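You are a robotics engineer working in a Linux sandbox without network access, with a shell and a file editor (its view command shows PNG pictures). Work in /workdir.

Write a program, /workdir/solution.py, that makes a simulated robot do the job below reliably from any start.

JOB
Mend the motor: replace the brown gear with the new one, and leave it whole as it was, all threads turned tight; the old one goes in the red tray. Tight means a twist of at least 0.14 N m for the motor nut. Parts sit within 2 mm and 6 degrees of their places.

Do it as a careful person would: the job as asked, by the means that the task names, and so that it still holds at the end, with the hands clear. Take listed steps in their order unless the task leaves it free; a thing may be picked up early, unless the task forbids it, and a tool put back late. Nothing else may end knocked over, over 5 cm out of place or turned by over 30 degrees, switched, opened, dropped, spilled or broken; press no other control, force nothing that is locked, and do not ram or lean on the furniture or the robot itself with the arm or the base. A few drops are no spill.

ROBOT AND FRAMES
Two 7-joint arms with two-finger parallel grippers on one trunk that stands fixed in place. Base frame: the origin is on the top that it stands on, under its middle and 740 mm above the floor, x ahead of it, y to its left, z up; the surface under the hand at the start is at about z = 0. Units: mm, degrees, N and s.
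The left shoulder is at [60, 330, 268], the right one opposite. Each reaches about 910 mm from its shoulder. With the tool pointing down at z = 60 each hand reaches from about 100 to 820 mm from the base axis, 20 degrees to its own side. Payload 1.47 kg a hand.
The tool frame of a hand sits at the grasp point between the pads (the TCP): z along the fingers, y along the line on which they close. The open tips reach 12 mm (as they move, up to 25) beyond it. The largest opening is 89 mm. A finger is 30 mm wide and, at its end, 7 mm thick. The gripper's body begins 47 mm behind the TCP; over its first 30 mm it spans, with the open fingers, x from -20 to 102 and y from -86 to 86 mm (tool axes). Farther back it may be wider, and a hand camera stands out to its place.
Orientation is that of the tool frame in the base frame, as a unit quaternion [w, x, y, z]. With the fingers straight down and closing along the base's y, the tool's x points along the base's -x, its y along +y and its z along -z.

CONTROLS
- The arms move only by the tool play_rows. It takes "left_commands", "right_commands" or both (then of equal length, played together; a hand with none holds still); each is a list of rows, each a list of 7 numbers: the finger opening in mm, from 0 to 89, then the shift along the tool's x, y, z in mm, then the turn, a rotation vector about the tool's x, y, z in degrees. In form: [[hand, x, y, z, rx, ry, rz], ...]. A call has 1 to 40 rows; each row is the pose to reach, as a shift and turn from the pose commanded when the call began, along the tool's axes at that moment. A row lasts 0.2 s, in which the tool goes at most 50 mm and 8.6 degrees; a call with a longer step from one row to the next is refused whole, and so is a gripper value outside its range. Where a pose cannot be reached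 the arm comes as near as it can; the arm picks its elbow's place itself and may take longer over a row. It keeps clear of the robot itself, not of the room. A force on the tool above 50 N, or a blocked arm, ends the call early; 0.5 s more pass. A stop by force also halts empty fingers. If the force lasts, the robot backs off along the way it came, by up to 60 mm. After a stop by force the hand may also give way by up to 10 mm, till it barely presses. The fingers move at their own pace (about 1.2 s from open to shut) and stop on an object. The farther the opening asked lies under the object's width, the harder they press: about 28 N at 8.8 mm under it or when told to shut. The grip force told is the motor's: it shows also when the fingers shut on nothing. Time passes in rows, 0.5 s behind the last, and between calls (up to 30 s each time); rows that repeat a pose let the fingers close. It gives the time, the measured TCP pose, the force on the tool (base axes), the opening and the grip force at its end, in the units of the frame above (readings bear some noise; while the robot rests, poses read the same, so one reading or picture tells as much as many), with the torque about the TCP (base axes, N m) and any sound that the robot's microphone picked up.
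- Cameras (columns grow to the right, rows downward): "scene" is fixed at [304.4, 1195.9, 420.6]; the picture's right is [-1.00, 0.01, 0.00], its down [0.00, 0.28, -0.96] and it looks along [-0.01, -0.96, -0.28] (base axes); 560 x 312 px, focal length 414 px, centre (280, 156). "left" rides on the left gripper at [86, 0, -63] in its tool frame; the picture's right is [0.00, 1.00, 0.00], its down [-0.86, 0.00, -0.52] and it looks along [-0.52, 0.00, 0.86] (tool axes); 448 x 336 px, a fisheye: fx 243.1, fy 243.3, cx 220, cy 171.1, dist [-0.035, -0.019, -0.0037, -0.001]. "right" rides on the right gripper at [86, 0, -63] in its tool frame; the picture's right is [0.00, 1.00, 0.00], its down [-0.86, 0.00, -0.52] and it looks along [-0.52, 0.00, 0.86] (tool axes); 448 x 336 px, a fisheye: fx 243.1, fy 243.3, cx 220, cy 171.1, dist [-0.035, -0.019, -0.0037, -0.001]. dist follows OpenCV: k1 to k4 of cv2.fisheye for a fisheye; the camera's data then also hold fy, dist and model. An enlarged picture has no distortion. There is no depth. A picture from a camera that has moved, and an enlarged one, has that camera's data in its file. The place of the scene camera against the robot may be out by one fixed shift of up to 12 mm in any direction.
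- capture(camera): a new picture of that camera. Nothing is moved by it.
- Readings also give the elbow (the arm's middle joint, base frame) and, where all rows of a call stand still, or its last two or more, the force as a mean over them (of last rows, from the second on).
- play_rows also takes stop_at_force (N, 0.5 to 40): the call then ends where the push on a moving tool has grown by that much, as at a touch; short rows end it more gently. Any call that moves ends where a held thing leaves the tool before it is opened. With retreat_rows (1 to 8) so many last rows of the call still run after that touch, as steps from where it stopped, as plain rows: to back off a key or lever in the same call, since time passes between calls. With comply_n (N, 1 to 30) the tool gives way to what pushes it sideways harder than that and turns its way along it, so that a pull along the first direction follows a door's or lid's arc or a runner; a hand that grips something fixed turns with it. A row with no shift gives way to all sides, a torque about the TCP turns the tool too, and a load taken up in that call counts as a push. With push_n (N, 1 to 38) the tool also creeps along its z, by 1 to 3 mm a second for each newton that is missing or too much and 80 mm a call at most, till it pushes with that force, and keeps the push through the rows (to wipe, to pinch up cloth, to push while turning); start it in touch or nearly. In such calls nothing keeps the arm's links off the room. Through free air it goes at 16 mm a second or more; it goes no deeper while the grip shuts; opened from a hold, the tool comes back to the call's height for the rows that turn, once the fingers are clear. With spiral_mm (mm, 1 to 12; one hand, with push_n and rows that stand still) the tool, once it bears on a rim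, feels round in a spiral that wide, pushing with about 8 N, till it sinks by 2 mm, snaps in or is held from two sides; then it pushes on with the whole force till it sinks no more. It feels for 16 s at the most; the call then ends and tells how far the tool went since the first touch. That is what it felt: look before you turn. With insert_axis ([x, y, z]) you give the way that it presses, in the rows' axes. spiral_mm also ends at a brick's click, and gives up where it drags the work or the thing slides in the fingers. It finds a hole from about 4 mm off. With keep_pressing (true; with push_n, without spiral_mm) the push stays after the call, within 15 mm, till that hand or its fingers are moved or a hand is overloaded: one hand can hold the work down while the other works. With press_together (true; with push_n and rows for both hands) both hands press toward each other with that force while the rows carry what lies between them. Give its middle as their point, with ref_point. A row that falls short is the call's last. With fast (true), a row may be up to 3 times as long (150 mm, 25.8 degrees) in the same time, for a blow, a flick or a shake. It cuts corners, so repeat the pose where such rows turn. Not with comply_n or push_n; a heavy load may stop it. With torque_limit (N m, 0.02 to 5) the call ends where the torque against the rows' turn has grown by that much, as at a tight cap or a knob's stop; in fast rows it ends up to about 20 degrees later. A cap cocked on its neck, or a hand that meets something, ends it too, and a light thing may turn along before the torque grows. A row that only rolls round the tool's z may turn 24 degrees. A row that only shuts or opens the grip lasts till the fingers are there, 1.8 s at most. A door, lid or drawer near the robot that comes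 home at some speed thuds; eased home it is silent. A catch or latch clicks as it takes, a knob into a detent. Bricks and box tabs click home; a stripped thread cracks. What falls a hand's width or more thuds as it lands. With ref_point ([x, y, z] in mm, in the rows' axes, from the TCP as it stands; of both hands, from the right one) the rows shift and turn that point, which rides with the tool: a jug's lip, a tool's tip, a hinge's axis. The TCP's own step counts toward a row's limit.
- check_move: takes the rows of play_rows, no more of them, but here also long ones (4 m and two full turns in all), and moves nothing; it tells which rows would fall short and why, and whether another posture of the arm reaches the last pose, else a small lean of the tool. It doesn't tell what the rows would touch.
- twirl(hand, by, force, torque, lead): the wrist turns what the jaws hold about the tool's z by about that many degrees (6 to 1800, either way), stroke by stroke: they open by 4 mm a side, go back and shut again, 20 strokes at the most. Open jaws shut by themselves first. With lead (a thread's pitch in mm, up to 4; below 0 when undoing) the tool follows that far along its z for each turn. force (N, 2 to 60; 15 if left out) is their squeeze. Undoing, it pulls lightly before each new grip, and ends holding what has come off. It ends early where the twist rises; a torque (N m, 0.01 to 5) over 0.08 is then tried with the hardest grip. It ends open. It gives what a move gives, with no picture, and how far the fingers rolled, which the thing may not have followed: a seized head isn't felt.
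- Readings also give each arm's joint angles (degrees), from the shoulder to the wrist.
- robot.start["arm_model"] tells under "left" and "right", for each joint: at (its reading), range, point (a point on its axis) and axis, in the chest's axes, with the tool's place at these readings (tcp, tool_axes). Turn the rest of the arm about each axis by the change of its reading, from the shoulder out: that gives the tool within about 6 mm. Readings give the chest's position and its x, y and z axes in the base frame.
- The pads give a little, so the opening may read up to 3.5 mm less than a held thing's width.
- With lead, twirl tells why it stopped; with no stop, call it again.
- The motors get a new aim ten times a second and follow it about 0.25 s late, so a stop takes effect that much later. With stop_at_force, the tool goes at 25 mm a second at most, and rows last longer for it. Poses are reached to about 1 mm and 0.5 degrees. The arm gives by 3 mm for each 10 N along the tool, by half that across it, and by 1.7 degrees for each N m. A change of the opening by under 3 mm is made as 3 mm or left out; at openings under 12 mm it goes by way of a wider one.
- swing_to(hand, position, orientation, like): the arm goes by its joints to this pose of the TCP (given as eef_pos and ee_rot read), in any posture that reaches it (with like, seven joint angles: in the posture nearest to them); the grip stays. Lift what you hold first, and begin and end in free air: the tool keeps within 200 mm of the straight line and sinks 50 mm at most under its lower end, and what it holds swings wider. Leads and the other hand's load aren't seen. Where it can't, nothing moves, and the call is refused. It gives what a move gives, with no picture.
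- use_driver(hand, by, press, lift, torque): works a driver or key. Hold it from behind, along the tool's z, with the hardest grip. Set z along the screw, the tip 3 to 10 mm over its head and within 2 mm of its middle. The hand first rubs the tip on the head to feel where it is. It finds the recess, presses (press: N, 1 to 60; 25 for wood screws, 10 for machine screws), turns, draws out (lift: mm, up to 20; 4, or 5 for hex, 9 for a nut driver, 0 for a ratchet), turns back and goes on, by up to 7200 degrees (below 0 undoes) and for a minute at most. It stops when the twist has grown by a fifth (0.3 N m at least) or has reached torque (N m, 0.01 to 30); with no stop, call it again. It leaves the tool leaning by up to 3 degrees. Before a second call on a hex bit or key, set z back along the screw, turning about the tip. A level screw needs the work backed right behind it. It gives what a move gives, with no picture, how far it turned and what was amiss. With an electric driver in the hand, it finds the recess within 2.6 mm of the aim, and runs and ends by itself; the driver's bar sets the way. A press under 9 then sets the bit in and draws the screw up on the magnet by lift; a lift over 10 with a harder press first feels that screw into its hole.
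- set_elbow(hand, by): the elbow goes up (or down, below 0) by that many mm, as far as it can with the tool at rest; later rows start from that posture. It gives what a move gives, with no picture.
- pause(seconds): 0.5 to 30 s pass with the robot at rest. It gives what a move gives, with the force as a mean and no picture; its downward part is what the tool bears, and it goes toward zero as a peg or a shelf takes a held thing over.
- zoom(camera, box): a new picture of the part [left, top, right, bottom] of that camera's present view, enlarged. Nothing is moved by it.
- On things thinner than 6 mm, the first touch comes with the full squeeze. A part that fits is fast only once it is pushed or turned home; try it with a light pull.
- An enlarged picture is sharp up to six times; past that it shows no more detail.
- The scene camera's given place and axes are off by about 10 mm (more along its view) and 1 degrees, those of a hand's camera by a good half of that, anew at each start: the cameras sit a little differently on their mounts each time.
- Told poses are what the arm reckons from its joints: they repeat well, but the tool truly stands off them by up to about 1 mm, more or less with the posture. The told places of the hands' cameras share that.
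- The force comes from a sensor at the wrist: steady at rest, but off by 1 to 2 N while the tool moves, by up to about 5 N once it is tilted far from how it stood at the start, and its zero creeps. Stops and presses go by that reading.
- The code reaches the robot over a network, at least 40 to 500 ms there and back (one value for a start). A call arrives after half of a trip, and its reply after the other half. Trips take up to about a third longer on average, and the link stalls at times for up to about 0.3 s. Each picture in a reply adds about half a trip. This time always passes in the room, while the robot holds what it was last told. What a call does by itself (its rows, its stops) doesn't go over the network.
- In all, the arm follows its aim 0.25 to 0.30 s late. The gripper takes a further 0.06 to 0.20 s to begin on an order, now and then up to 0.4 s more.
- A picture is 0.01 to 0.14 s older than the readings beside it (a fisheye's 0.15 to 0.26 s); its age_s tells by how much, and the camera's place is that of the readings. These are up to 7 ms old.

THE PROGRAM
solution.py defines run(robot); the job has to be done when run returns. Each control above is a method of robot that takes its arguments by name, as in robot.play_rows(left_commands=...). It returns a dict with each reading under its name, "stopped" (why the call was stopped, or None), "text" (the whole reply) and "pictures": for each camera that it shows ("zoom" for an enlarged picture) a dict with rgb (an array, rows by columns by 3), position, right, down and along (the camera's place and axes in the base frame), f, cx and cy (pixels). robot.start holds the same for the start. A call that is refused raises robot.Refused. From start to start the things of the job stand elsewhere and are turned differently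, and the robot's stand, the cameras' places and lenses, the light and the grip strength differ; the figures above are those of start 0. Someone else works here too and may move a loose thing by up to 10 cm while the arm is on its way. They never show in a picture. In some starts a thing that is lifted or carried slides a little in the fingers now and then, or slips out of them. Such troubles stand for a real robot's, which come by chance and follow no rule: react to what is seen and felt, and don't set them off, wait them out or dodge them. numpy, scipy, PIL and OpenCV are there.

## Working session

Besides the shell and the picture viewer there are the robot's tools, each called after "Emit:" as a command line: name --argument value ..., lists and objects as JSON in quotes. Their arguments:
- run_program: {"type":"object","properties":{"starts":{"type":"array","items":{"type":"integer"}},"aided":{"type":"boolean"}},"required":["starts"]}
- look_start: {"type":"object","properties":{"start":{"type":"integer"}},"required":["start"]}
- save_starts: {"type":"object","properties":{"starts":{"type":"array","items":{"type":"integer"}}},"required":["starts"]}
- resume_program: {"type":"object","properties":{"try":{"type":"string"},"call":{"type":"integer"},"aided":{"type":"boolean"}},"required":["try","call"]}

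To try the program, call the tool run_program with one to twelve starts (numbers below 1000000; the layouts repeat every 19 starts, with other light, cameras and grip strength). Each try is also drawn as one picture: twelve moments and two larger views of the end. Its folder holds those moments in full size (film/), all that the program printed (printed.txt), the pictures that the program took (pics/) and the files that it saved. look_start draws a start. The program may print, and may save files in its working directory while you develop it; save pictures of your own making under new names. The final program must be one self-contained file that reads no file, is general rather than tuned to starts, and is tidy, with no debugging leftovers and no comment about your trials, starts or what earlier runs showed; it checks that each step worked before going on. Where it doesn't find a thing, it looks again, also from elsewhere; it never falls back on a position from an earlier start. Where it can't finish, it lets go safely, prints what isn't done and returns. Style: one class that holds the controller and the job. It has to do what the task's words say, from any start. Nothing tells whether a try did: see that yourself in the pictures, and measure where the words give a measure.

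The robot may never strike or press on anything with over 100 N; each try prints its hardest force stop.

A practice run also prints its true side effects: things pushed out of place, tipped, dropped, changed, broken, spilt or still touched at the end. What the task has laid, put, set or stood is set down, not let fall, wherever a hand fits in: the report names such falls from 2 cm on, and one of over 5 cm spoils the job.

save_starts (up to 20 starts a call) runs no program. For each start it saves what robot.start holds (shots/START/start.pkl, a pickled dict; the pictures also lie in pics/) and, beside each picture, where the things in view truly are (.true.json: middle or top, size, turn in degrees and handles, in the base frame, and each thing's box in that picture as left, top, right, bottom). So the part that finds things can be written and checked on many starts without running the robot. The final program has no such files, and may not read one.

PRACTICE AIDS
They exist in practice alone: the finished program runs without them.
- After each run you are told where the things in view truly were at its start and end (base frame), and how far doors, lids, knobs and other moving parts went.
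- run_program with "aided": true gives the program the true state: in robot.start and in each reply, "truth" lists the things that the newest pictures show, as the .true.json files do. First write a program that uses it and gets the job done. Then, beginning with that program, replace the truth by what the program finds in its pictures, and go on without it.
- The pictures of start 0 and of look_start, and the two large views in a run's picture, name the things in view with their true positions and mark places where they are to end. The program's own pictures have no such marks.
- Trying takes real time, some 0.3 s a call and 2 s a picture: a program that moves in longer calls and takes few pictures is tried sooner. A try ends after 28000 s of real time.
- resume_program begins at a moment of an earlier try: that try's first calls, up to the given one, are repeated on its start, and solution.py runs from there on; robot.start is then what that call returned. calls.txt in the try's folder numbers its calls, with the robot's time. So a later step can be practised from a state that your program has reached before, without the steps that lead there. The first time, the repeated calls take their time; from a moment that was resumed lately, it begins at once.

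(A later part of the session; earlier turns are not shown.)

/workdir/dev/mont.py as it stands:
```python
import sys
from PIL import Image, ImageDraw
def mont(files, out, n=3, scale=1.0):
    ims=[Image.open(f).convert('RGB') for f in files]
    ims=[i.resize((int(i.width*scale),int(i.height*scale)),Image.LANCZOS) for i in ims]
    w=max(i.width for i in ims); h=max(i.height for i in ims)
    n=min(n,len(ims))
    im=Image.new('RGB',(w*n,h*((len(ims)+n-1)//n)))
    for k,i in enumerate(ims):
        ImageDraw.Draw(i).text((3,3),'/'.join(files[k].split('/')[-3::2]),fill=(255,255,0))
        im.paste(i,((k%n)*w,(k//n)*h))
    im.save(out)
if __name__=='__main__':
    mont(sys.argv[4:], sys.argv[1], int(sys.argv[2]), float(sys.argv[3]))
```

Emit:
run_program --starts '[10,11,12,13,15,16,17,18,100,101,102,103]' --aided true

```text
start 10: the program ran to its end; ended at 47 s after 40 calls; force stops 0; side effects: none; picture: runs/018_start10/film.png
truly, at the start (base frame, mm): gear middle [416.0, 426.0, 26.0], turned -135.0 degrees; motor shell middle [227.0, 190.0, 83.0], turned -135.0 degrees; red axle washer middle [227.0, 190.0, 124.0], turned -135.0 degrees; motor nut middle [227.0, 190.0, 134.0], turned -135.0 degrees; red tray top [504.0, 479.0, 16.0], turned -135.0 degrees; hub motor leaflet middle [466.0, 73.0, 133.0], turned -135.0 degrees; motor core middle [227.0, 190.0, 74.0], turned -135.0 degrees; red tray middle [504.0, 479.0, 24.0], turned -135.0 degrees; motor parts board middle [373.0, 291.0, 10.0], turned -135.0 degrees
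truly, at the end (base frame, mm): gear middle [417.0, 426.0, 26.0], turned -135.0 degrees; motor shell middle [227.0, 190.0, 83.0], turned -135.0 degrees; red axle washer middle [227.0, 190.0, 124.0], turned -135.0 degrees; motor nut middle [227.0, 190.0, 134.0], turned -135.0 degrees; red tray top [504.0, 479.0, 16.0], turned -135.0 degrees; red tray middle [504.0, 479.0, 24.0], turned -135.0 degrees; motor parts board middle [373.0, 291.0, 10.0], turned -135.0 degrees; motor core middle [227.0, 190.0, 74.0], turned -135.0 degrees; hub motor leaflet middle [466.0, 73.0, 133.0], turned -135.0 degrees; purple plug middle [740.0, 307.0, 6.0], turned 45.0 degrees; red lead middle [747.0, 180.0, 3.0]
swing 5.6 [339.7 330.5 340.1] [-18.6, -40.0, 12.4, 131.9, 7.8, 87.5, 35.7]

start 11: the program ran to its end; ended at 52 s after 40 calls; force stops 0; side effects: none; picture: runs/018_start11/film.png
truly, at the start (base frame, mm): gear middle [416.0, 426.0, 26.0], turned -135.0 degrees; motor shell middle [227.0, 190.0, 83.0], turned -135.0 degrees; red axle washer middle [227.0, 190.0, 124.0], turned -135.0 degrees; motor nut middle [227.0, 190.0, 134.0], turned -135.0 degrees; red tray top [504.0, 479.0, 16.0], turned -135.0 degrees; hub motor leaflet middle [437.0, 47.0, 133.0], turned -135.0 degrees; motor core middle [227.0, 190.0, 74.0], turned -135.0 degrees; red tray middle [504.0, 479.0, 24.0], turned -135.0 degrees
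truly, at the end (base frame, mm): gear middle [416.0, 425.0, 26.0], turned -135.0 degrees; motor shell middle [227.0, 190.0, 83.0], turned -135.0 degrees; red axle washer middle [227.0, 190.0, 124.0], turned -135.0 degrees; motor nut middle [227.0, 190.0, 134.0], turned -135.0 degrees; red tray top [504.0, 479.0, 16.0], turned -135.0 degrees; red tray middle [504.0, 479.0, 24.0], turned -135.0 degrees; motor parts board middle [373.0, 291.0, 10.0], turned -135.0 degrees; motor core middle [227.0, 190.0, 74.0], turned -135.0 degrees; purple plug middle [740.0, 307.0, 6.0], turned 45.0 degrees; hub motor leaflet middle [437.0, 47.0, 133.0], turned -135.0 degrees; red lead middle [747.0, 180.0, 3.0]
swing 5.8 [340.  330.5 340. ] [-18.4, -40.1, 12.4, 132.0, 7.8, 87.3, 35.5]

start 12: the program ran to its end; ended at 52 s after 40 calls; force stops 0; side effects: none; picture: runs/018_start12/film.png
truly, at the start (base frame, mm): gear middle [416.0, 497.0, 26.0], turned -135.0 degrees; motor shell middle [227.0, 261.0, 83.0], turned -135.0 degrees; red axle washer middle [227.0, 261.0, 124.0], turned -135.0 degrees; motor nut middle [227.0, 261.0, 134.0], turned -135.0 degrees; red tray top [504.0, 550.0, 16.0], turned -135.0 degrees; hub motor leaflet middle [400.0, 86.0, 133.0], turned -136.0 degrees; motor parts board middle [373.0, 362.0, 10.0], turned -135.0 degrees; red tray middle [504.0, 550.0, 24.0], turned -135.0 degrees; motor core middle [227.0, 261.0, 74.0], turned -135.0 degrees
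truly, at the end (base frame, mm): gear middle [416.0, 496.0, 26.0], turned -135.0 degrees; motor shell middle [227.0, 261.0, 83.0], turned -135.0 degrees; red axle washer middle [227.0, 261.0, 124.0], turned -135.0 degrees; motor nut middle [227.0, 261.0, 134.0], turned -135.0 degrees; red tray top [504.0, 550.0, 16.0], turned -135.0 degrees; red tray middle [504.0, 550.0, 24.0], turned -135.0 degrees; motor parts board middle [373.0, 362.0, 10.0], turned -135.0 degrees; motor core middle [227.0, 261.0, 74.0], turned -135.0 degrees; purple plug middle [740.0, 378.0, 6.0], turned 45.0 degrees; hub motor leaflet middle [400.0, 86.0, 133.0], turned -136.0 degrees; red lead middle [747.0, 251.0, 3.0]
swing 5.6 [340.1 329.3 339.6] [-18.1, -39.8, 12.2, 131.9, 7.8, 87.5, 35.9]
    >  gear [296.0, 330.0, 104.0] -135.0 0 rel tcp [-1.1  0.7 15.6]
    >  gear [416.0, 497.0, 164.0] -135.0 0 rel tcp [-0.8  0.1 15.9]
    >  gear [296.0, 330.0, 105.0] -135.0 0 rel tcp [-1.2  0.1 15. ]
    >  gear [415.0, 496.0, 164.0] -135.0 0 rel tcp [-0.8  0.2 16.1]
    >  gear [297.0, 329.0, 105.0] -135.0 0 rel tcp [-1.5  0.9 15.1]
    >  gear [416.0, 495.0, 165.0] -135.0 0 rel tcp [-1.1  0.7 15.7]
    >  gear [416.0, 495.0, 165.0] -135.0 0 rel tcp [-1.1  0.7 15.7]

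start 13: the program ran to its end; ended at 48 s after 40 calls; force stops 0; side effects: none; picture: runs/018_start13/film.png
truly, at the start (base frame, mm): gear middle [451.0, 532.0, 26.0], turned -135.0 degrees; motor shell middle [262.0, 296.0, 83.0], turned -135.0 degrees; red axle washer middle [262.0, 296.0, 124.0], turned -135.0 degrees; motor nut middle [262.0, 296.0, 134.0], turned -135.0 degrees; red tray top [539.0, 585.0, 16.0], turned -135.0 degrees; hub motor leaflet middle [476.0, 167.0, 133.0], turned -136.0 degrees; motor core middle [262.0, 296.0, 74.0], turned -135.0 degrees; motor parts board middle [409.0, 398.0, 10.0], turned -135.0 degrees
truly, at the end (base frame, mm): gear middle [451.0, 533.0, 26.0], turned -135.0 degrees; motor shell middle [262.0, 296.0, 83.0], turned -135.0 degrees; red axle washer middle [262.0, 296.0, 124.0], turned -135.0 degrees; motor nut middle [262.0, 296.0, 134.0], turned -135.0 degrees; red tray top [539.0, 585.0, 16.0], turned -135.0 degrees; red tray middle [539.0, 585.0, 24.0], turned -135.0 degrees; motor parts board middle [409.0, 398.0, 10.0], turned -135.0 degrees; motor core middle [262.0, 296.0, 74.0], turned -135.0 degrees; hub motor leaflet middle [476.0, 167.0, 133.0], turned -136.0 degrees; purple plug middle [775.0, 413.0, 6.0], turned 45.0 degrees; purple plug middle [805.0, 443.0, 6.0], turned 45.0 degrees; red lead middle [782.0, 286.0, 3.0]
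swing 5.6 [340.6 329.3 339.8] [-18.9, -39.8, 12.8, 131.7, 8.0, 87.6, 35.7]

start 15: the program ran to its end; ended at 58 s after 40 calls; force stops 0; side effects: none; picture: runs/018_start15/film.png
truly, at the start (base frame, mm): gear middle [451.0, 532.0, 26.0], turned -135.0 degrees; motor shell middle [262.0, 296.0, 83.0], turned -135.0 degrees; red axle washer middle [262.0, 296.0, 124.0], turned -135.0 degrees; motor nut middle [262.0, 296.0, 134.0], turned -135.0 degrees; red tray top [540.0, 585.0, 16.0], turned -135.0 degrees; motor parts board middle [409.0, 397.0, 10.0], turned -135.0 degrees; red tray middle [540.0, 585.0, 24.0], turned -135.0 degrees; hub motor leaflet middle [459.0, 140.0, 133.0], turned -135.0 degrees; motor core middle [262.0, 296.0, 74.0], turned -135.0 degrees
truly, at the end (base frame, mm): gear middle [452.0, 532.0, 26.0], turned -135.0 degrees; motor shell middle [262.0, 296.0, 83.0], turned -135.0 degrees; red axle washer middle [262.0, 296.0, 124.0], turned -135.0 degrees; motor nut middle [262.0, 296.0, 134.0], turned -135.0 degrees; red tray top [540.0, 585.0, 16.0], turned -135.0 degrees; red tray middle [540.0, 585.0, 24.0], turned -135.0 degrees; motor parts board middle [409.0, 397.0, 10.0], turned -135.0 degrees; motor core middle [262.0, 296.0, 74.0], turned -135.0 degrees; purple plug middle [775.0, 413.0, 6.0], turned 45.0 degrees; purple plug middle [805.0, 442.0, 6.0], turned 45.0 degrees; hub motor leaflet middle [459.0, 140.0, 133.0], turned -135.0 degrees; red lead middle [783.0, 286.0, 3.0]
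swing 5.6 [339.9 329.6 340. ] [-19.5, -40.0, 13.0, 131.8, 8.3, 87.7, 35.2]

start 16: the program ran to its end; ended at 54 s after 40 calls; force stops 0; side effects: none; picture: runs/018_start16/film.png
truly, at the start (base frame, mm): gear middle [416.0, 426.0, 26.0], turned -135.0 degrees; motor shell middle [227.0, 190.0, 83.0], turned -135.0 degrees; red axle washer middle [227.0, 190.0, 124.0], turned -135.0 degrees; motor nut middle [227.0, 190.0, 134.0], turned -135.0 degrees; red tray top [504.0, 479.0, 16.0], turned -135.0 degrees; hub motor leaflet middle [438.0, 40.0, 133.0], turned -137.0 degrees; red tray middle [504.0, 479.0, 24.0], turned -135.0 degrees; motor core middle [227.0, 190.0, 74.0], turned -135.0 degrees; motor parts board middle [373.0, 291.0, 10.0], turned -135.0 degrees
truly, at the end (base frame, mm): gear middle [416.0, 426.0, 26.0], turned -135.0 degrees; motor shell middle [227.0, 190.0, 83.0], turned -135.0 degrees; red axle washer middle [227.0, 190.0, 124.0], turned -135.0 degrees; motor nut middle [227.0, 190.0, 134.0], turned -135.0 degrees; red tray top [504.0, 479.0, 16.0], turned -135.0 degrees; red tray middle [504.0, 479.0, 24.0], turned -135.0 degrees; motor parts board middle [373.0, 291.0, 10.0], turned -135.0 degrees; motor core middle [227.0, 190.0, 74.0], turned -135.0 degrees; purple plug middle [740.0, 307.0, 6.0], turned 45.0 degrees; hub motor leaflet middle [438.0, 40.0, 133.0], turned -137.0 degrees; red lead middle [747.0, 180.0, 3.0]
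swing 5.0 [339.9 330.2 340.3] [-18.4, -40.1, 12.3, 132.0, 7.8, 87.3, 35.8]

start 17: the program ran to its end; ended at 65 s after 40 calls; force stops 0; side effects: none; picture: runs/018_start17/film.png
truly, at the start (base frame, mm): gear middle [416.0, 497.0, 26.0], turned -135.0 degrees; motor shell middle [227.0, 261.0, 83.0], turned -135.0 degrees; red axle washer middle [227.0, 261.0, 124.0], turned -135.0 degrees; motor nut middle [227.0, 261.0, 134.0], turned -135.0 degrees; red tray top [504.0, 550.0, 16.0], turned -135.0 degrees; hub motor leaflet middle [458.0, 135.0, 133.0], turned -134.0 degrees; red tray middle [504.0, 550.0, 24.0], turned -135.0 degrees; motor parts board middle [373.0, 362.0, 10.0], turned -135.0 degrees; motor core middle [227.0, 261.0, 74.0], turned -135.0 degrees
truly, at the end (base frame, mm): gear middle [417.0, 497.0, 26.0], turned -135.0 degrees; motor shell middle [227.0, 261.0, 83.0], turned -135.0 degrees; red axle washer middle [227.0, 261.0, 124.0], turned -135.0 degrees; motor nut middle [227.0, 261.0, 134.0], turned -135.0 degrees; red tray top [504.0, 550.0, 16.0], turned -135.0 degrees; red tray middle [504.0, 550.0, 24.0], turned -135.0 degrees; motor parts board middle [373.0, 362.0, 10.0], turned -135.0 degrees; motor core middle [227.0, 261.0, 74.0], turned -135.0 degrees; hub motor leaflet middle [458.0, 135.0, 133.0], turned -134.0 degrees; purple plug middle [740.0, 378.0, 6.0], turned 45.0 degrees; red lead middle [747.0, 251.0, 3.0]
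swing 5.6 [339.6 330.  340.1] [-18.6, -40.2, 12.2, 132.0, 8.1, 87.4, 35.4]

start 18: the program ran to its end; ended at 51 s after 40 calls; force stops 0; side effects: none; picture: runs/018_start18/film.png
truly, at the start (base frame, mm): gear middle [416.0, 426.0, 26.0], turned -135.0 degrees; motor shell middle [227.0, 190.0, 83.0], turned -135.0 degrees; red axle washer middle [227.0, 190.0, 124.0], turned -135.0 degrees; motor nut middle [227.0, 190.0, 134.0], turned -135.0 degrees; red tray top [504.0, 479.0, 16.0], turned -135.0 degrees; hub motor leaflet middle [441.0, 39.0, 133.0], turned -137.0 degrees; red tray middle [504.0, 479.0, 24.0], turned -135.0 degrees; motor parts board middle [373.0, 291.0, 10.0], turned -135.0 degrees; motor core middle [227.0, 190.0, 74.0], turned -135.0 degrees
truly, at the end (base frame, mm): gear middle [416.0, 426.0, 26.0], turned -135.0 degrees; motor shell middle [227.0, 190.0, 83.0], turned -135.0 degrees; red axle washer middle [227.0, 190.0, 124.0], turned -135.0 degrees; motor nut middle [227.0, 190.0, 134.0], turned -135.0 degrees; red tray top [504.0, 479.0, 16.0], turned -135.0 degrees; red tray middle [504.0, 479.0, 24.0], turned -135.0 degrees; motor parts board middle [373.0, 291.0, 10.0], turned -135.0 degrees; motor core middle [227.0, 190.0, 74.0], turned -135.0 degrees; purple plug middle [740.0, 307.0, 6.0], turned 45.0 degrees; hub motor leaflet middle [441.0, 39.0, 133.0], turned -137.0 degrees; red lead middle [747.0, 180.0, 3.0]
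swing 5.8 [339.6 329.4 340.5] [-18.9, -40.2, 12.6, 132.0, 8.1, 87.4, 35.3]

start 100: the program ran to its end; ended at 49 s after 40 calls; force stops 0; side effects: none; picture: runs/018_start100/film.png
truly, at the start (base frame, mm): gear middle [486.0, 426.0, 26.0], turned -135.0 degrees; motor shell middle [298.0, 190.0, 83.0], turned -135.0 degrees; red axle washer middle [298.0, 190.0, 124.0], turned -135.0 degrees; motor nut middle [298.0, 190.0, 134.0], turned -135.0 degrees; red tray top [575.0, 479.0, 16.0], turned -135.0 degrees; hub motor leaflet middle [501.0, 34.0, 133.0], turned -135.0 degrees; motor core middle [298.0, 190.0, 74.0], turned -135.0 degrees; red tray middle [575.0, 479.0, 24.0], turned -135.0 degrees; motor parts board middle [444.0, 291.0, 10.0], turned -135.0 degrees
truly, at the end (base frame, mm): gear middle [486.0, 427.0, 26.0], turned -135.0 degrees; motor shell middle [298.0, 190.0, 83.0], turned -135.0 degrees; red axle washer middle [298.0, 190.0, 124.0], turned -135.0 degrees; motor nut middle [298.0, 190.0, 134.0], turned -135.0 degrees; red tray top [575.0, 479.0, 16.0], turned -135.0 degrees; red tray middle [575.0, 479.0, 24.0], turned -135.0 degrees; motor parts board middle [444.0, 291.0, 10.0], turned -135.0 degrees; motor core middle [298.0, 190.0, 74.0], turned -135.0 degrees; purple plug middle [811.0, 307.0, 6.0], turned 45.0 degrees; purple plug middle [840.0, 336.0, 6.0], turned 45.0 degrees; hub motor leaflet middle [501.0, 34.0, 133.0], turned -135.0 degrees; red lead middle [818.0, 180.0, 3.0]
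swing 5.0 [340.  329.6 340. ] [-17.7, -39.9, 11.9, 131.9, 7.5, 87.4, 36.1]

start 101: the program ran to its end; ended at 67 s after 40 calls; force stops 0; side effects: none; picture: runs/018_start101/film.png
truly, at the start (base frame, mm): gear middle [451.0, 532.0, 26.0], turned -135.0 degrees; motor shell middle [262.0, 296.0, 83.0], turned -135.0 degrees; red axle washer middle [262.0, 296.0, 124.0], turned -135.0 degrees; motor nut middle [262.0, 296.0, 134.0], turned -135.0 degrees; red tray top [540.0, 585.0, 16.0], turned -135.0 degrees; hub motor leaflet middle [486.0, 171.0, 133.0], turned -135.0 degrees; motor parts board middle [409.0, 397.0, 10.0], turned -135.0 degrees; red tray middle [540.0, 585.0, 24.0], turned -135.0 degrees; motor core middle [262.0, 296.0, 74.0], turned -135.0 degrees
truly, at the end (base frame, mm): gear middle [450.0, 533.0, 26.0], turned -135.0 degrees; motor shell middle [262.0, 296.0, 83.0], turned -135.0 degrees; red axle washer middle [262.0, 296.0, 124.0], turned -135.0 degrees; motor nut middle [262.0, 296.0, 134.0], turned -135.0 degrees; red tray top [540.0, 585.0, 16.0], turned -135.0 degrees; red tray middle [540.0, 585.0, 24.0], turned -135.0 degrees; motor parts board middle [409.0, 397.0, 10.0], turned -135.0 degrees; motor core middle [262.0, 296.0, 74.0], turned -135.0 degrees; hub motor leaflet middle [486.0, 171.0, 133.0], turned -135.0 degrees; purple plug middle [775.0, 413.0, 6.0], turned 45.0 degrees; red lead middle [783.0, 286.0, 3.0]
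swing 6.2 [340.2 329.4 340.1] [-18.1, -39.9, 12.2, 131.8, 7.7, 87.5, 36.2]

start 102: the program ran to its end; ended at 49 s after 40 calls; force stops 0; side effects: none; picture: runs/018_start102/film.png
truly, at the start (base frame, mm): gear middle [451.0, 532.0, 26.0], turned -135.0 degrees; motor shell middle [262.0, 296.0, 83.0], turned -135.0 degrees; red axle washer middle [262.0, 296.0, 124.0], turned -135.0 degrees; motor nut middle [262.0, 296.0, 134.0], turned -135.0 degrees; red tray top [539.0, 585.0, 16.0], turned -135.0 degrees; hub motor leaflet middle [471.0, 155.0, 133.0], turned -135.0 degrees; motor core middle [262.0, 296.0, 74.0], turned -135.0 degrees; motor parts board middle [409.0, 398.0, 10.0], turned -135.0 degrees; red tray middle [539.0, 585.0, 24.0], turned -135.0 degrees
truly, at the end (base frame, mm): gear middle [452.0, 532.0, 26.0], turned -135.0 degrees; motor shell middle [262.0, 296.0, 83.0], turned -135.0 degrees; red axle washer middle [262.0, 296.0, 124.0], turned -135.0 degrees; motor nut middle [262.0, 296.0, 134.0], turned -135.0 degrees; red tray top [539.0, 585.0, 16.0], turned -135.0 degrees; red tray middle [539.0, 585.0, 24.0], turned -135.0 degrees; motor parts board middle [409.0, 398.0, 10.0], turned -135.0 degrees; motor core middle [262.0, 296.0, 74.0], turned -135.0 degrees; purple plug middle [775.0, 413.0, 6.0], turned 45.0 degrees; hub motor leaflet middle [471.0, 155.0, 133.0], turned -135.0 degrees; red lead middle [782.0, 286.0, 3.0]
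swing 4.9 [339.7 330.1 339.9] [-18.0, -40.2, 11.9, 132.1, 7.9, 87.3, 35.7]

start 103: the program ran to its end; ended at 43 s after 40 calls; force stops 0; side effects: none; picture: runs/018_start103/film.png
truly, at the start (base frame, mm): gear middle [416.0, 426.0, 26.0], turned -135.0 degrees; motor shell middle [227.0, 190.0, 83.0], turned -135.0 degrees; red axle washer middle [227.0, 190.0, 124.0], turned -135.0 degrees; motor nut middle [227.0, 190.0, 134.0], turned -135.0 degrees; red tray top [504.0, 479.0, 16.0], turned -135.0 degrees; hub motor leaflet middle [435.0, 38.0, 133.0], turned -137.0 degrees; red tray middle [504.0, 479.0, 24.0], turned -135.0 degrees; motor core middle [227.0, 190.0, 74.0], turned -135.0 degrees; motor parts board middle [373.0, 291.0, 10.0], turned -135.0 degrees
truly, at the end (base frame, mm): gear middle [416.0, 425.0, 26.0], turned -135.0 degrees; motor shell middle [227.0, 190.0, 83.0], turned -135.0 degrees; red axle washer middle [227.0, 190.0, 124.0], turned -135.0 degrees; motor nut middle [227.0, 190.0, 134.0], turned -135.0 degrees; red tray top [504.0, 479.0, 16.0], turned -135.0 degrees; red tray middle [504.0, 479.0, 24.0], turned -135.0 degrees; motor parts board middle [373.0, 291.0, 10.0], turned -135.0 degrees; motor core middle [227.0, 190.0, 74.0], turned -135.0 degrees; purple plug middle [740.0, 307.0, 6.0], turned 45.0 degrees; hub motor leaflet middle [435.0, 38.0, 133.0], turned -137.0 degrees; red lead middle [747.0, 180.0, 3.0]
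swing 5.6 [339.7 330.6 340.1] [-18.5, -40.1, 12.3, 132.0, 7.8, 87.4, 35.5]
```

```bash
cd /workdir; ls runs/018_start12/pics/*.png | xargs -n1 basename | tr '\n' ' '; python3 dev/mont.py /tmp/m1.png 4 1.0 $(for s in 10 11 12 13 15 16 17 18; do echo runs/018_start$s/pics/003_left.png; done); python3 dev/mont.py /tmp/m2.png 6 0.75 $(for s in 10 11 13 15 16 100; do for n in 006 008 010 012 014 018; do echo runs/018_start$s/pics/${n}_zoom.png; done; done)
```

```text
000_left.png 000_right.png 000_scene.png 004_left.png 006_left.png 007_zoom.png 009_zoom.png 011_zoom.png 014_zoom.png 016_zoom.png 020_left.png 021_zoom.png 026_zoom.png 028_zoom.png 031_zoom.png 033_zoom.png 035_zoom.png 038_zoom.png 040_zoom.png 043_zoom.png 044_left.png Traceback (most recent call last):
  File "/workdir/dev/mont.py", line 14, in <module>
    mont(sys.argv[4:], sys.argv[1], int(sys.argv[2]), float(sys.argv[3]))
    ~~~~^^^^^^^^^^^^^^^^^^^^^^^^^^^^^^^^^^^^^^^^^^^^^^^^^^^^^^^^^^^^^^^^^
  File "/workdir/dev/mont.py", line 4, in mont
    ims=[Image.open(f).convert('RGB') for f in files]
         ~~~~~~~~~~^^^
    fp = builtins.open(filename, "rb")
FileNotFoundError: [Errno 2] No such file or directory: 'runs/018_start10/pics/003_left.png'
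Traceback (most recent call last):
  File "/workdir/dev/mont.py", line 14, in <module>
    mont(sys.argv[4:], sys.argv[1], int(sys.argv[2]), float(sys.argv[3]))
    ~~~~^^^^^^^^^^^^^^^^^^^^^^^^^^^^^^^^^^^^^^^^^^^^^^^^^^^^^^^^^^^^^^^^^
  File "/workdir/dev/mont.py", line 4, in mont
    ims=[Image.open(f).convert('RGB') for f in files]
         ~~~~~~~~~~^^^
FileNotFoundError: [Errno 2] No such file or directory: 'runs/018_start10/pics/006_zoom.png'
```

View /tmp/m1.png

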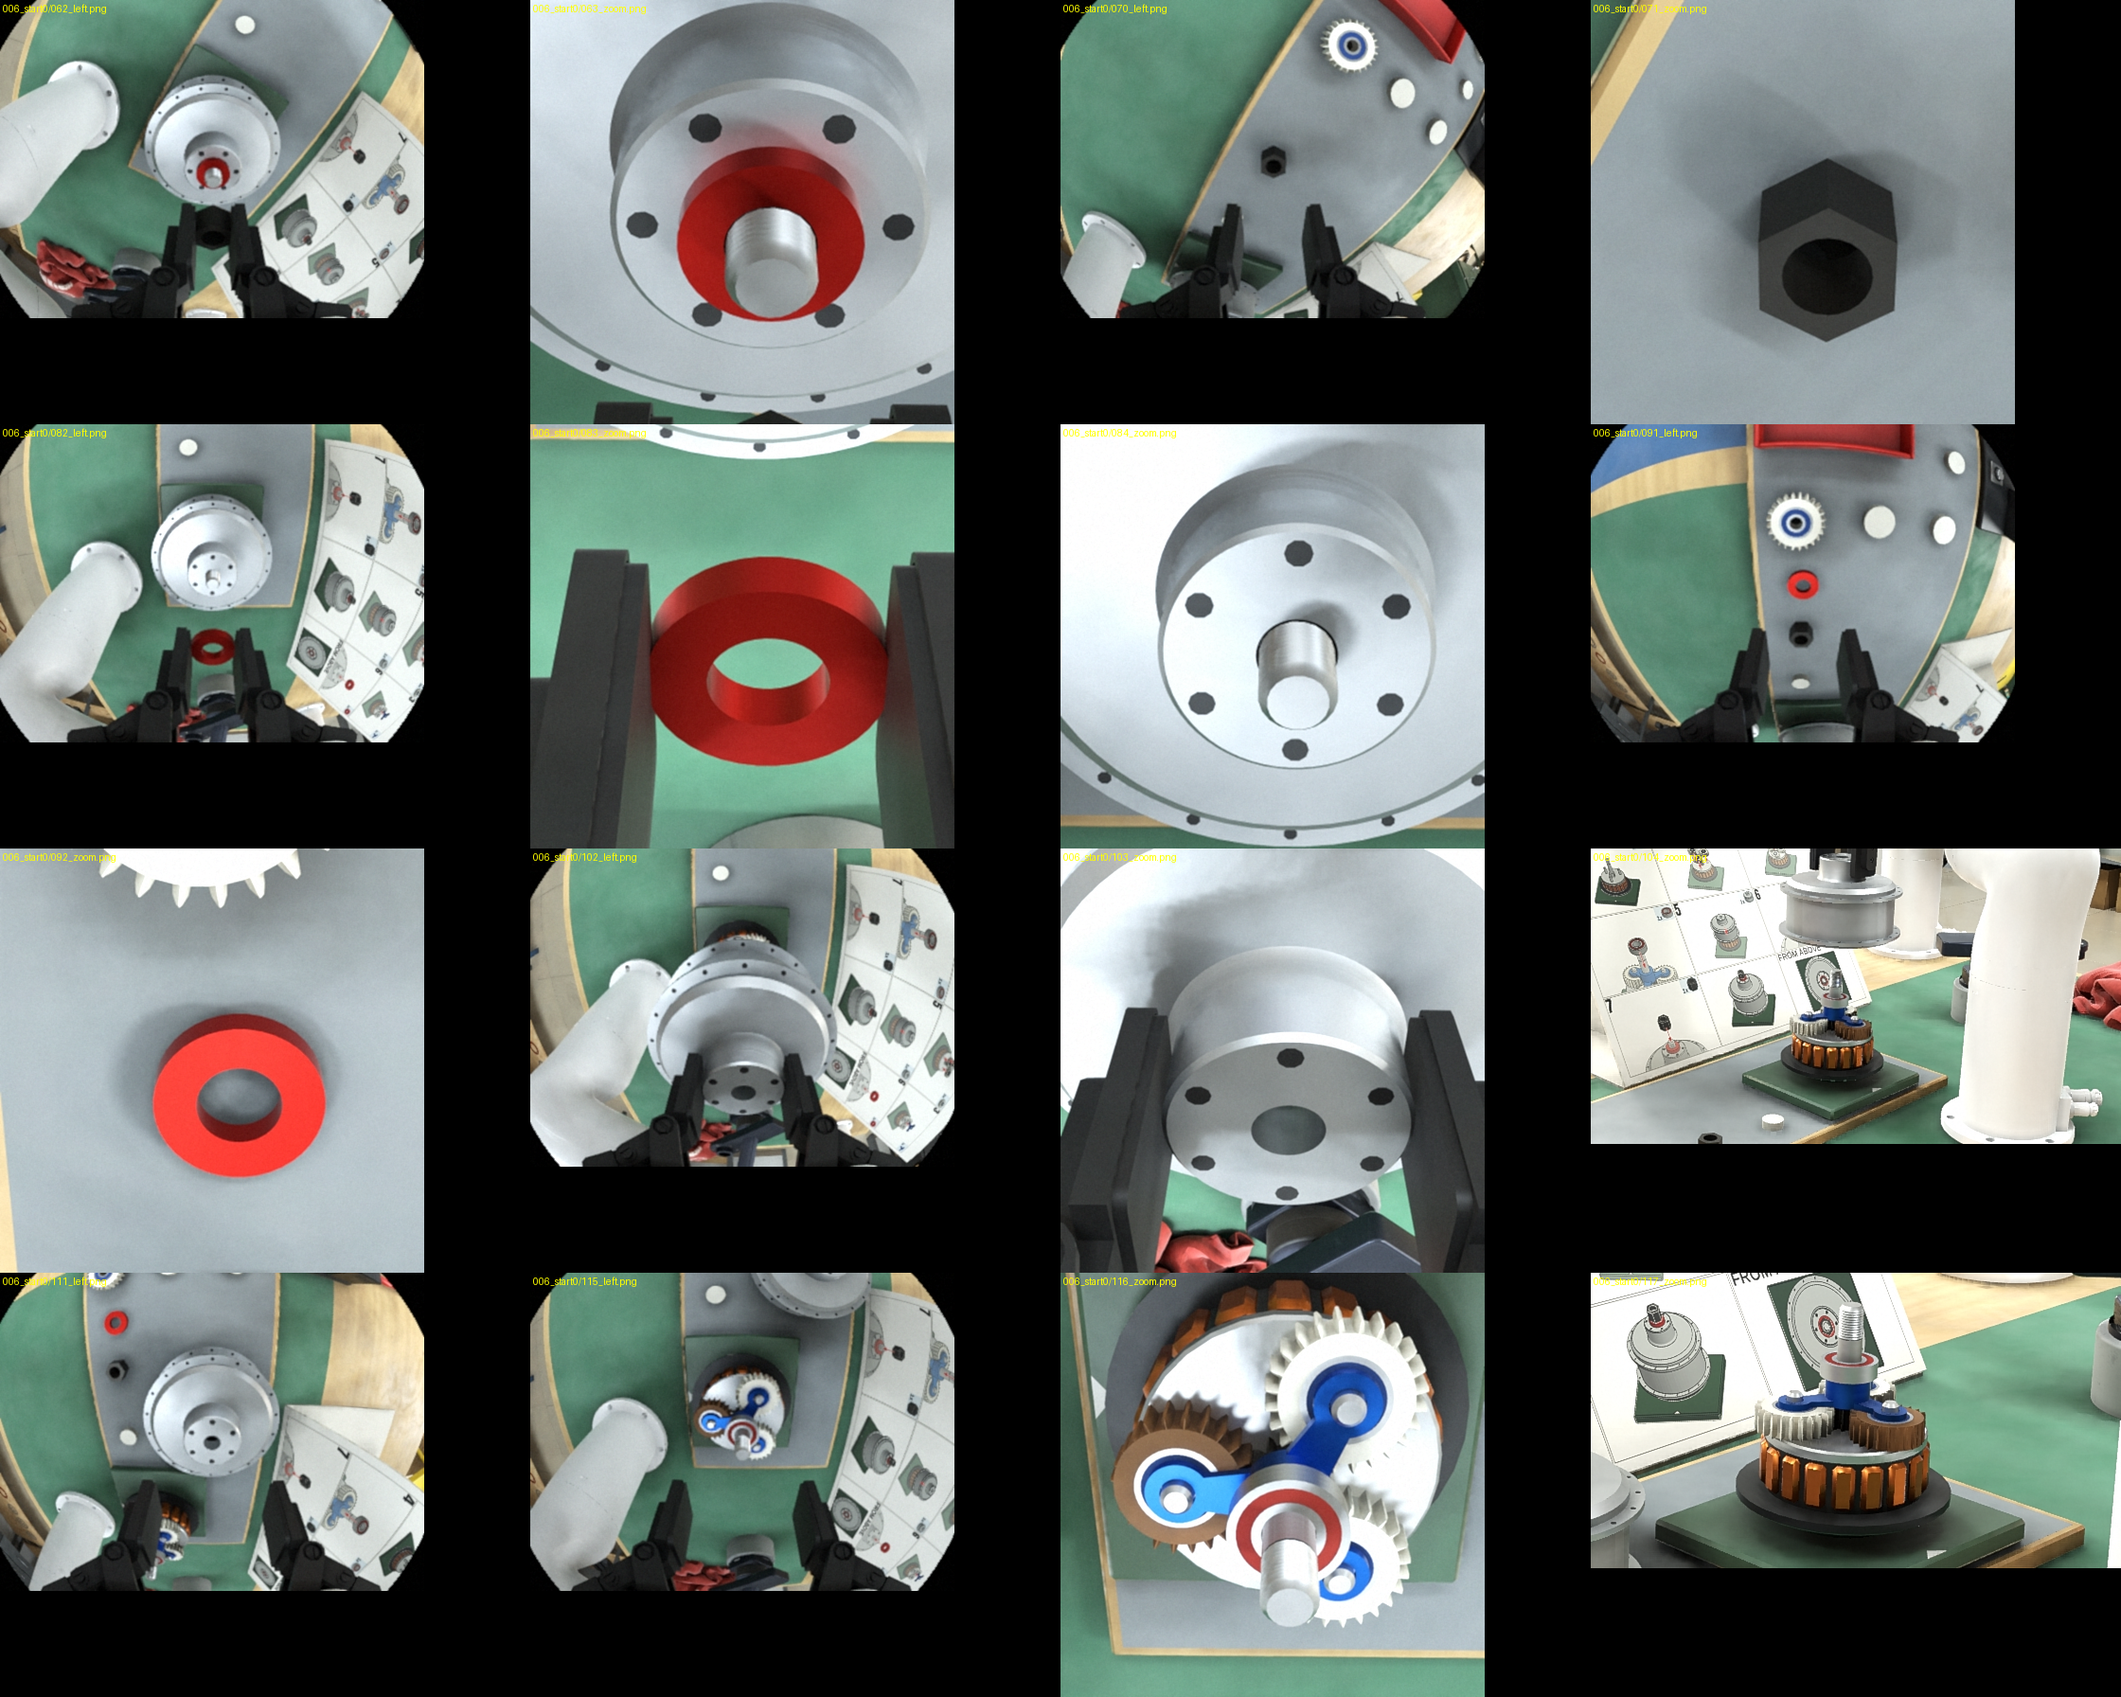

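View /tmp/m2.png

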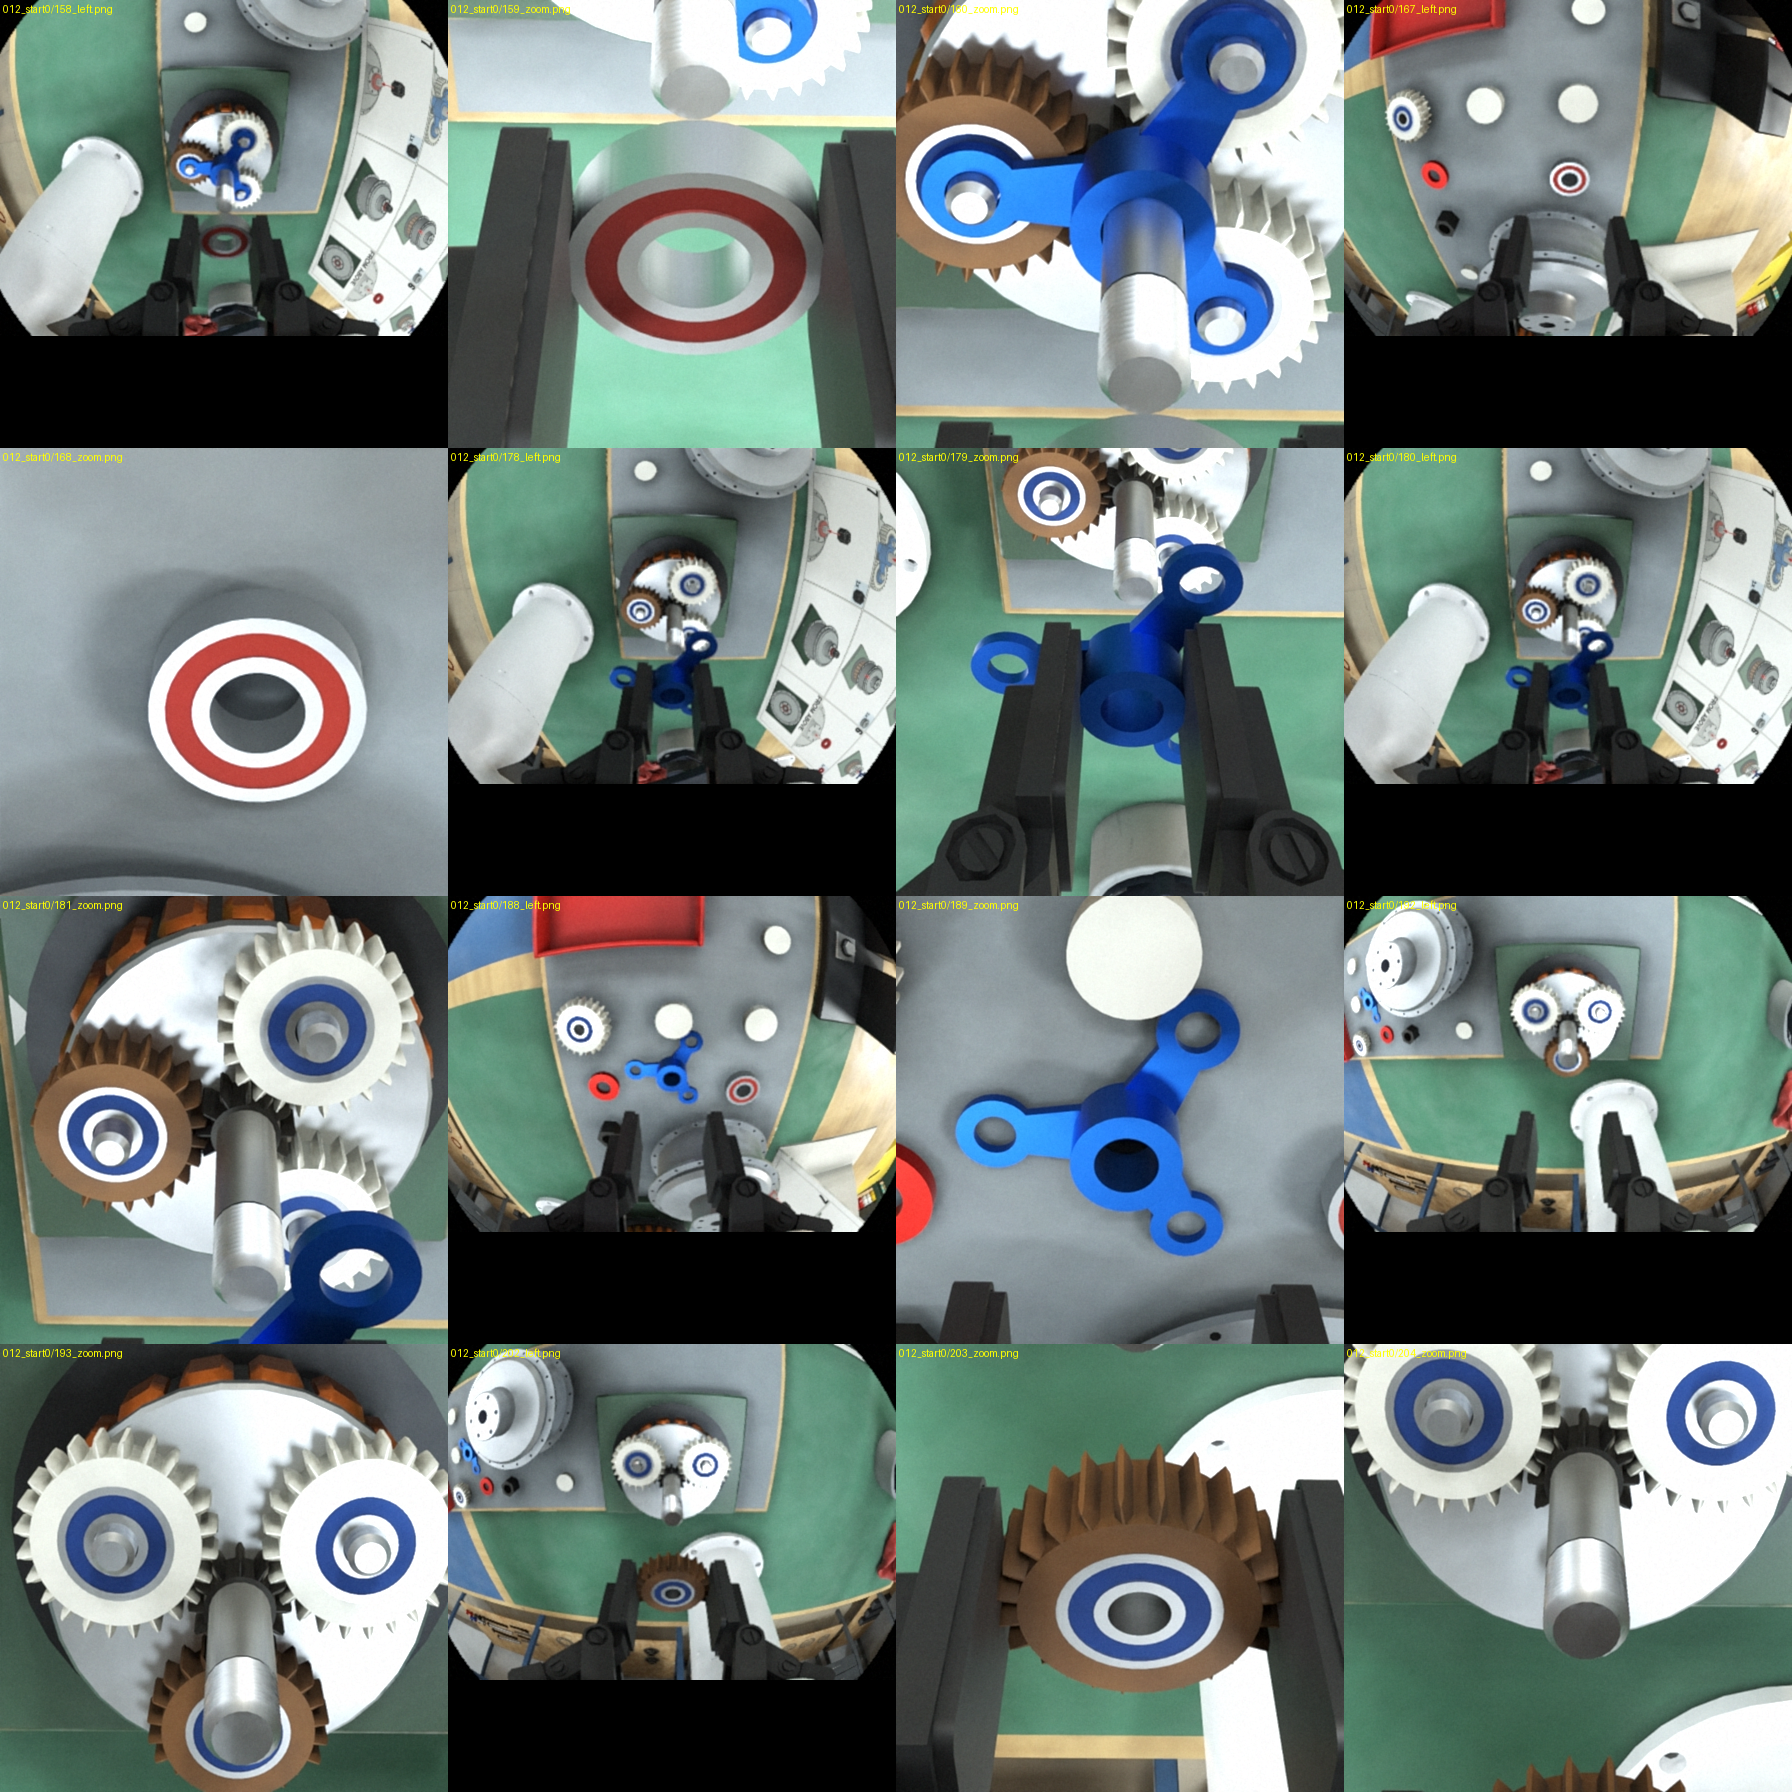

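```bash
cd /workdir; python3 dev/mont.py /tmp/m1.png 4 1.0 $(for s in 10 11 12 13; do ls runs/018_start$s/pics/*_left.png | sed -n 2p; done) && python3 dev/mont.py /tmp/m2.png 6 0.6 $(for s in 10 11 13 15 16; do ls runs/018_start$s/pics/*_zoom.png | sed -n '1,5p;8p'; done) && echo ok
```

```text
ok
```

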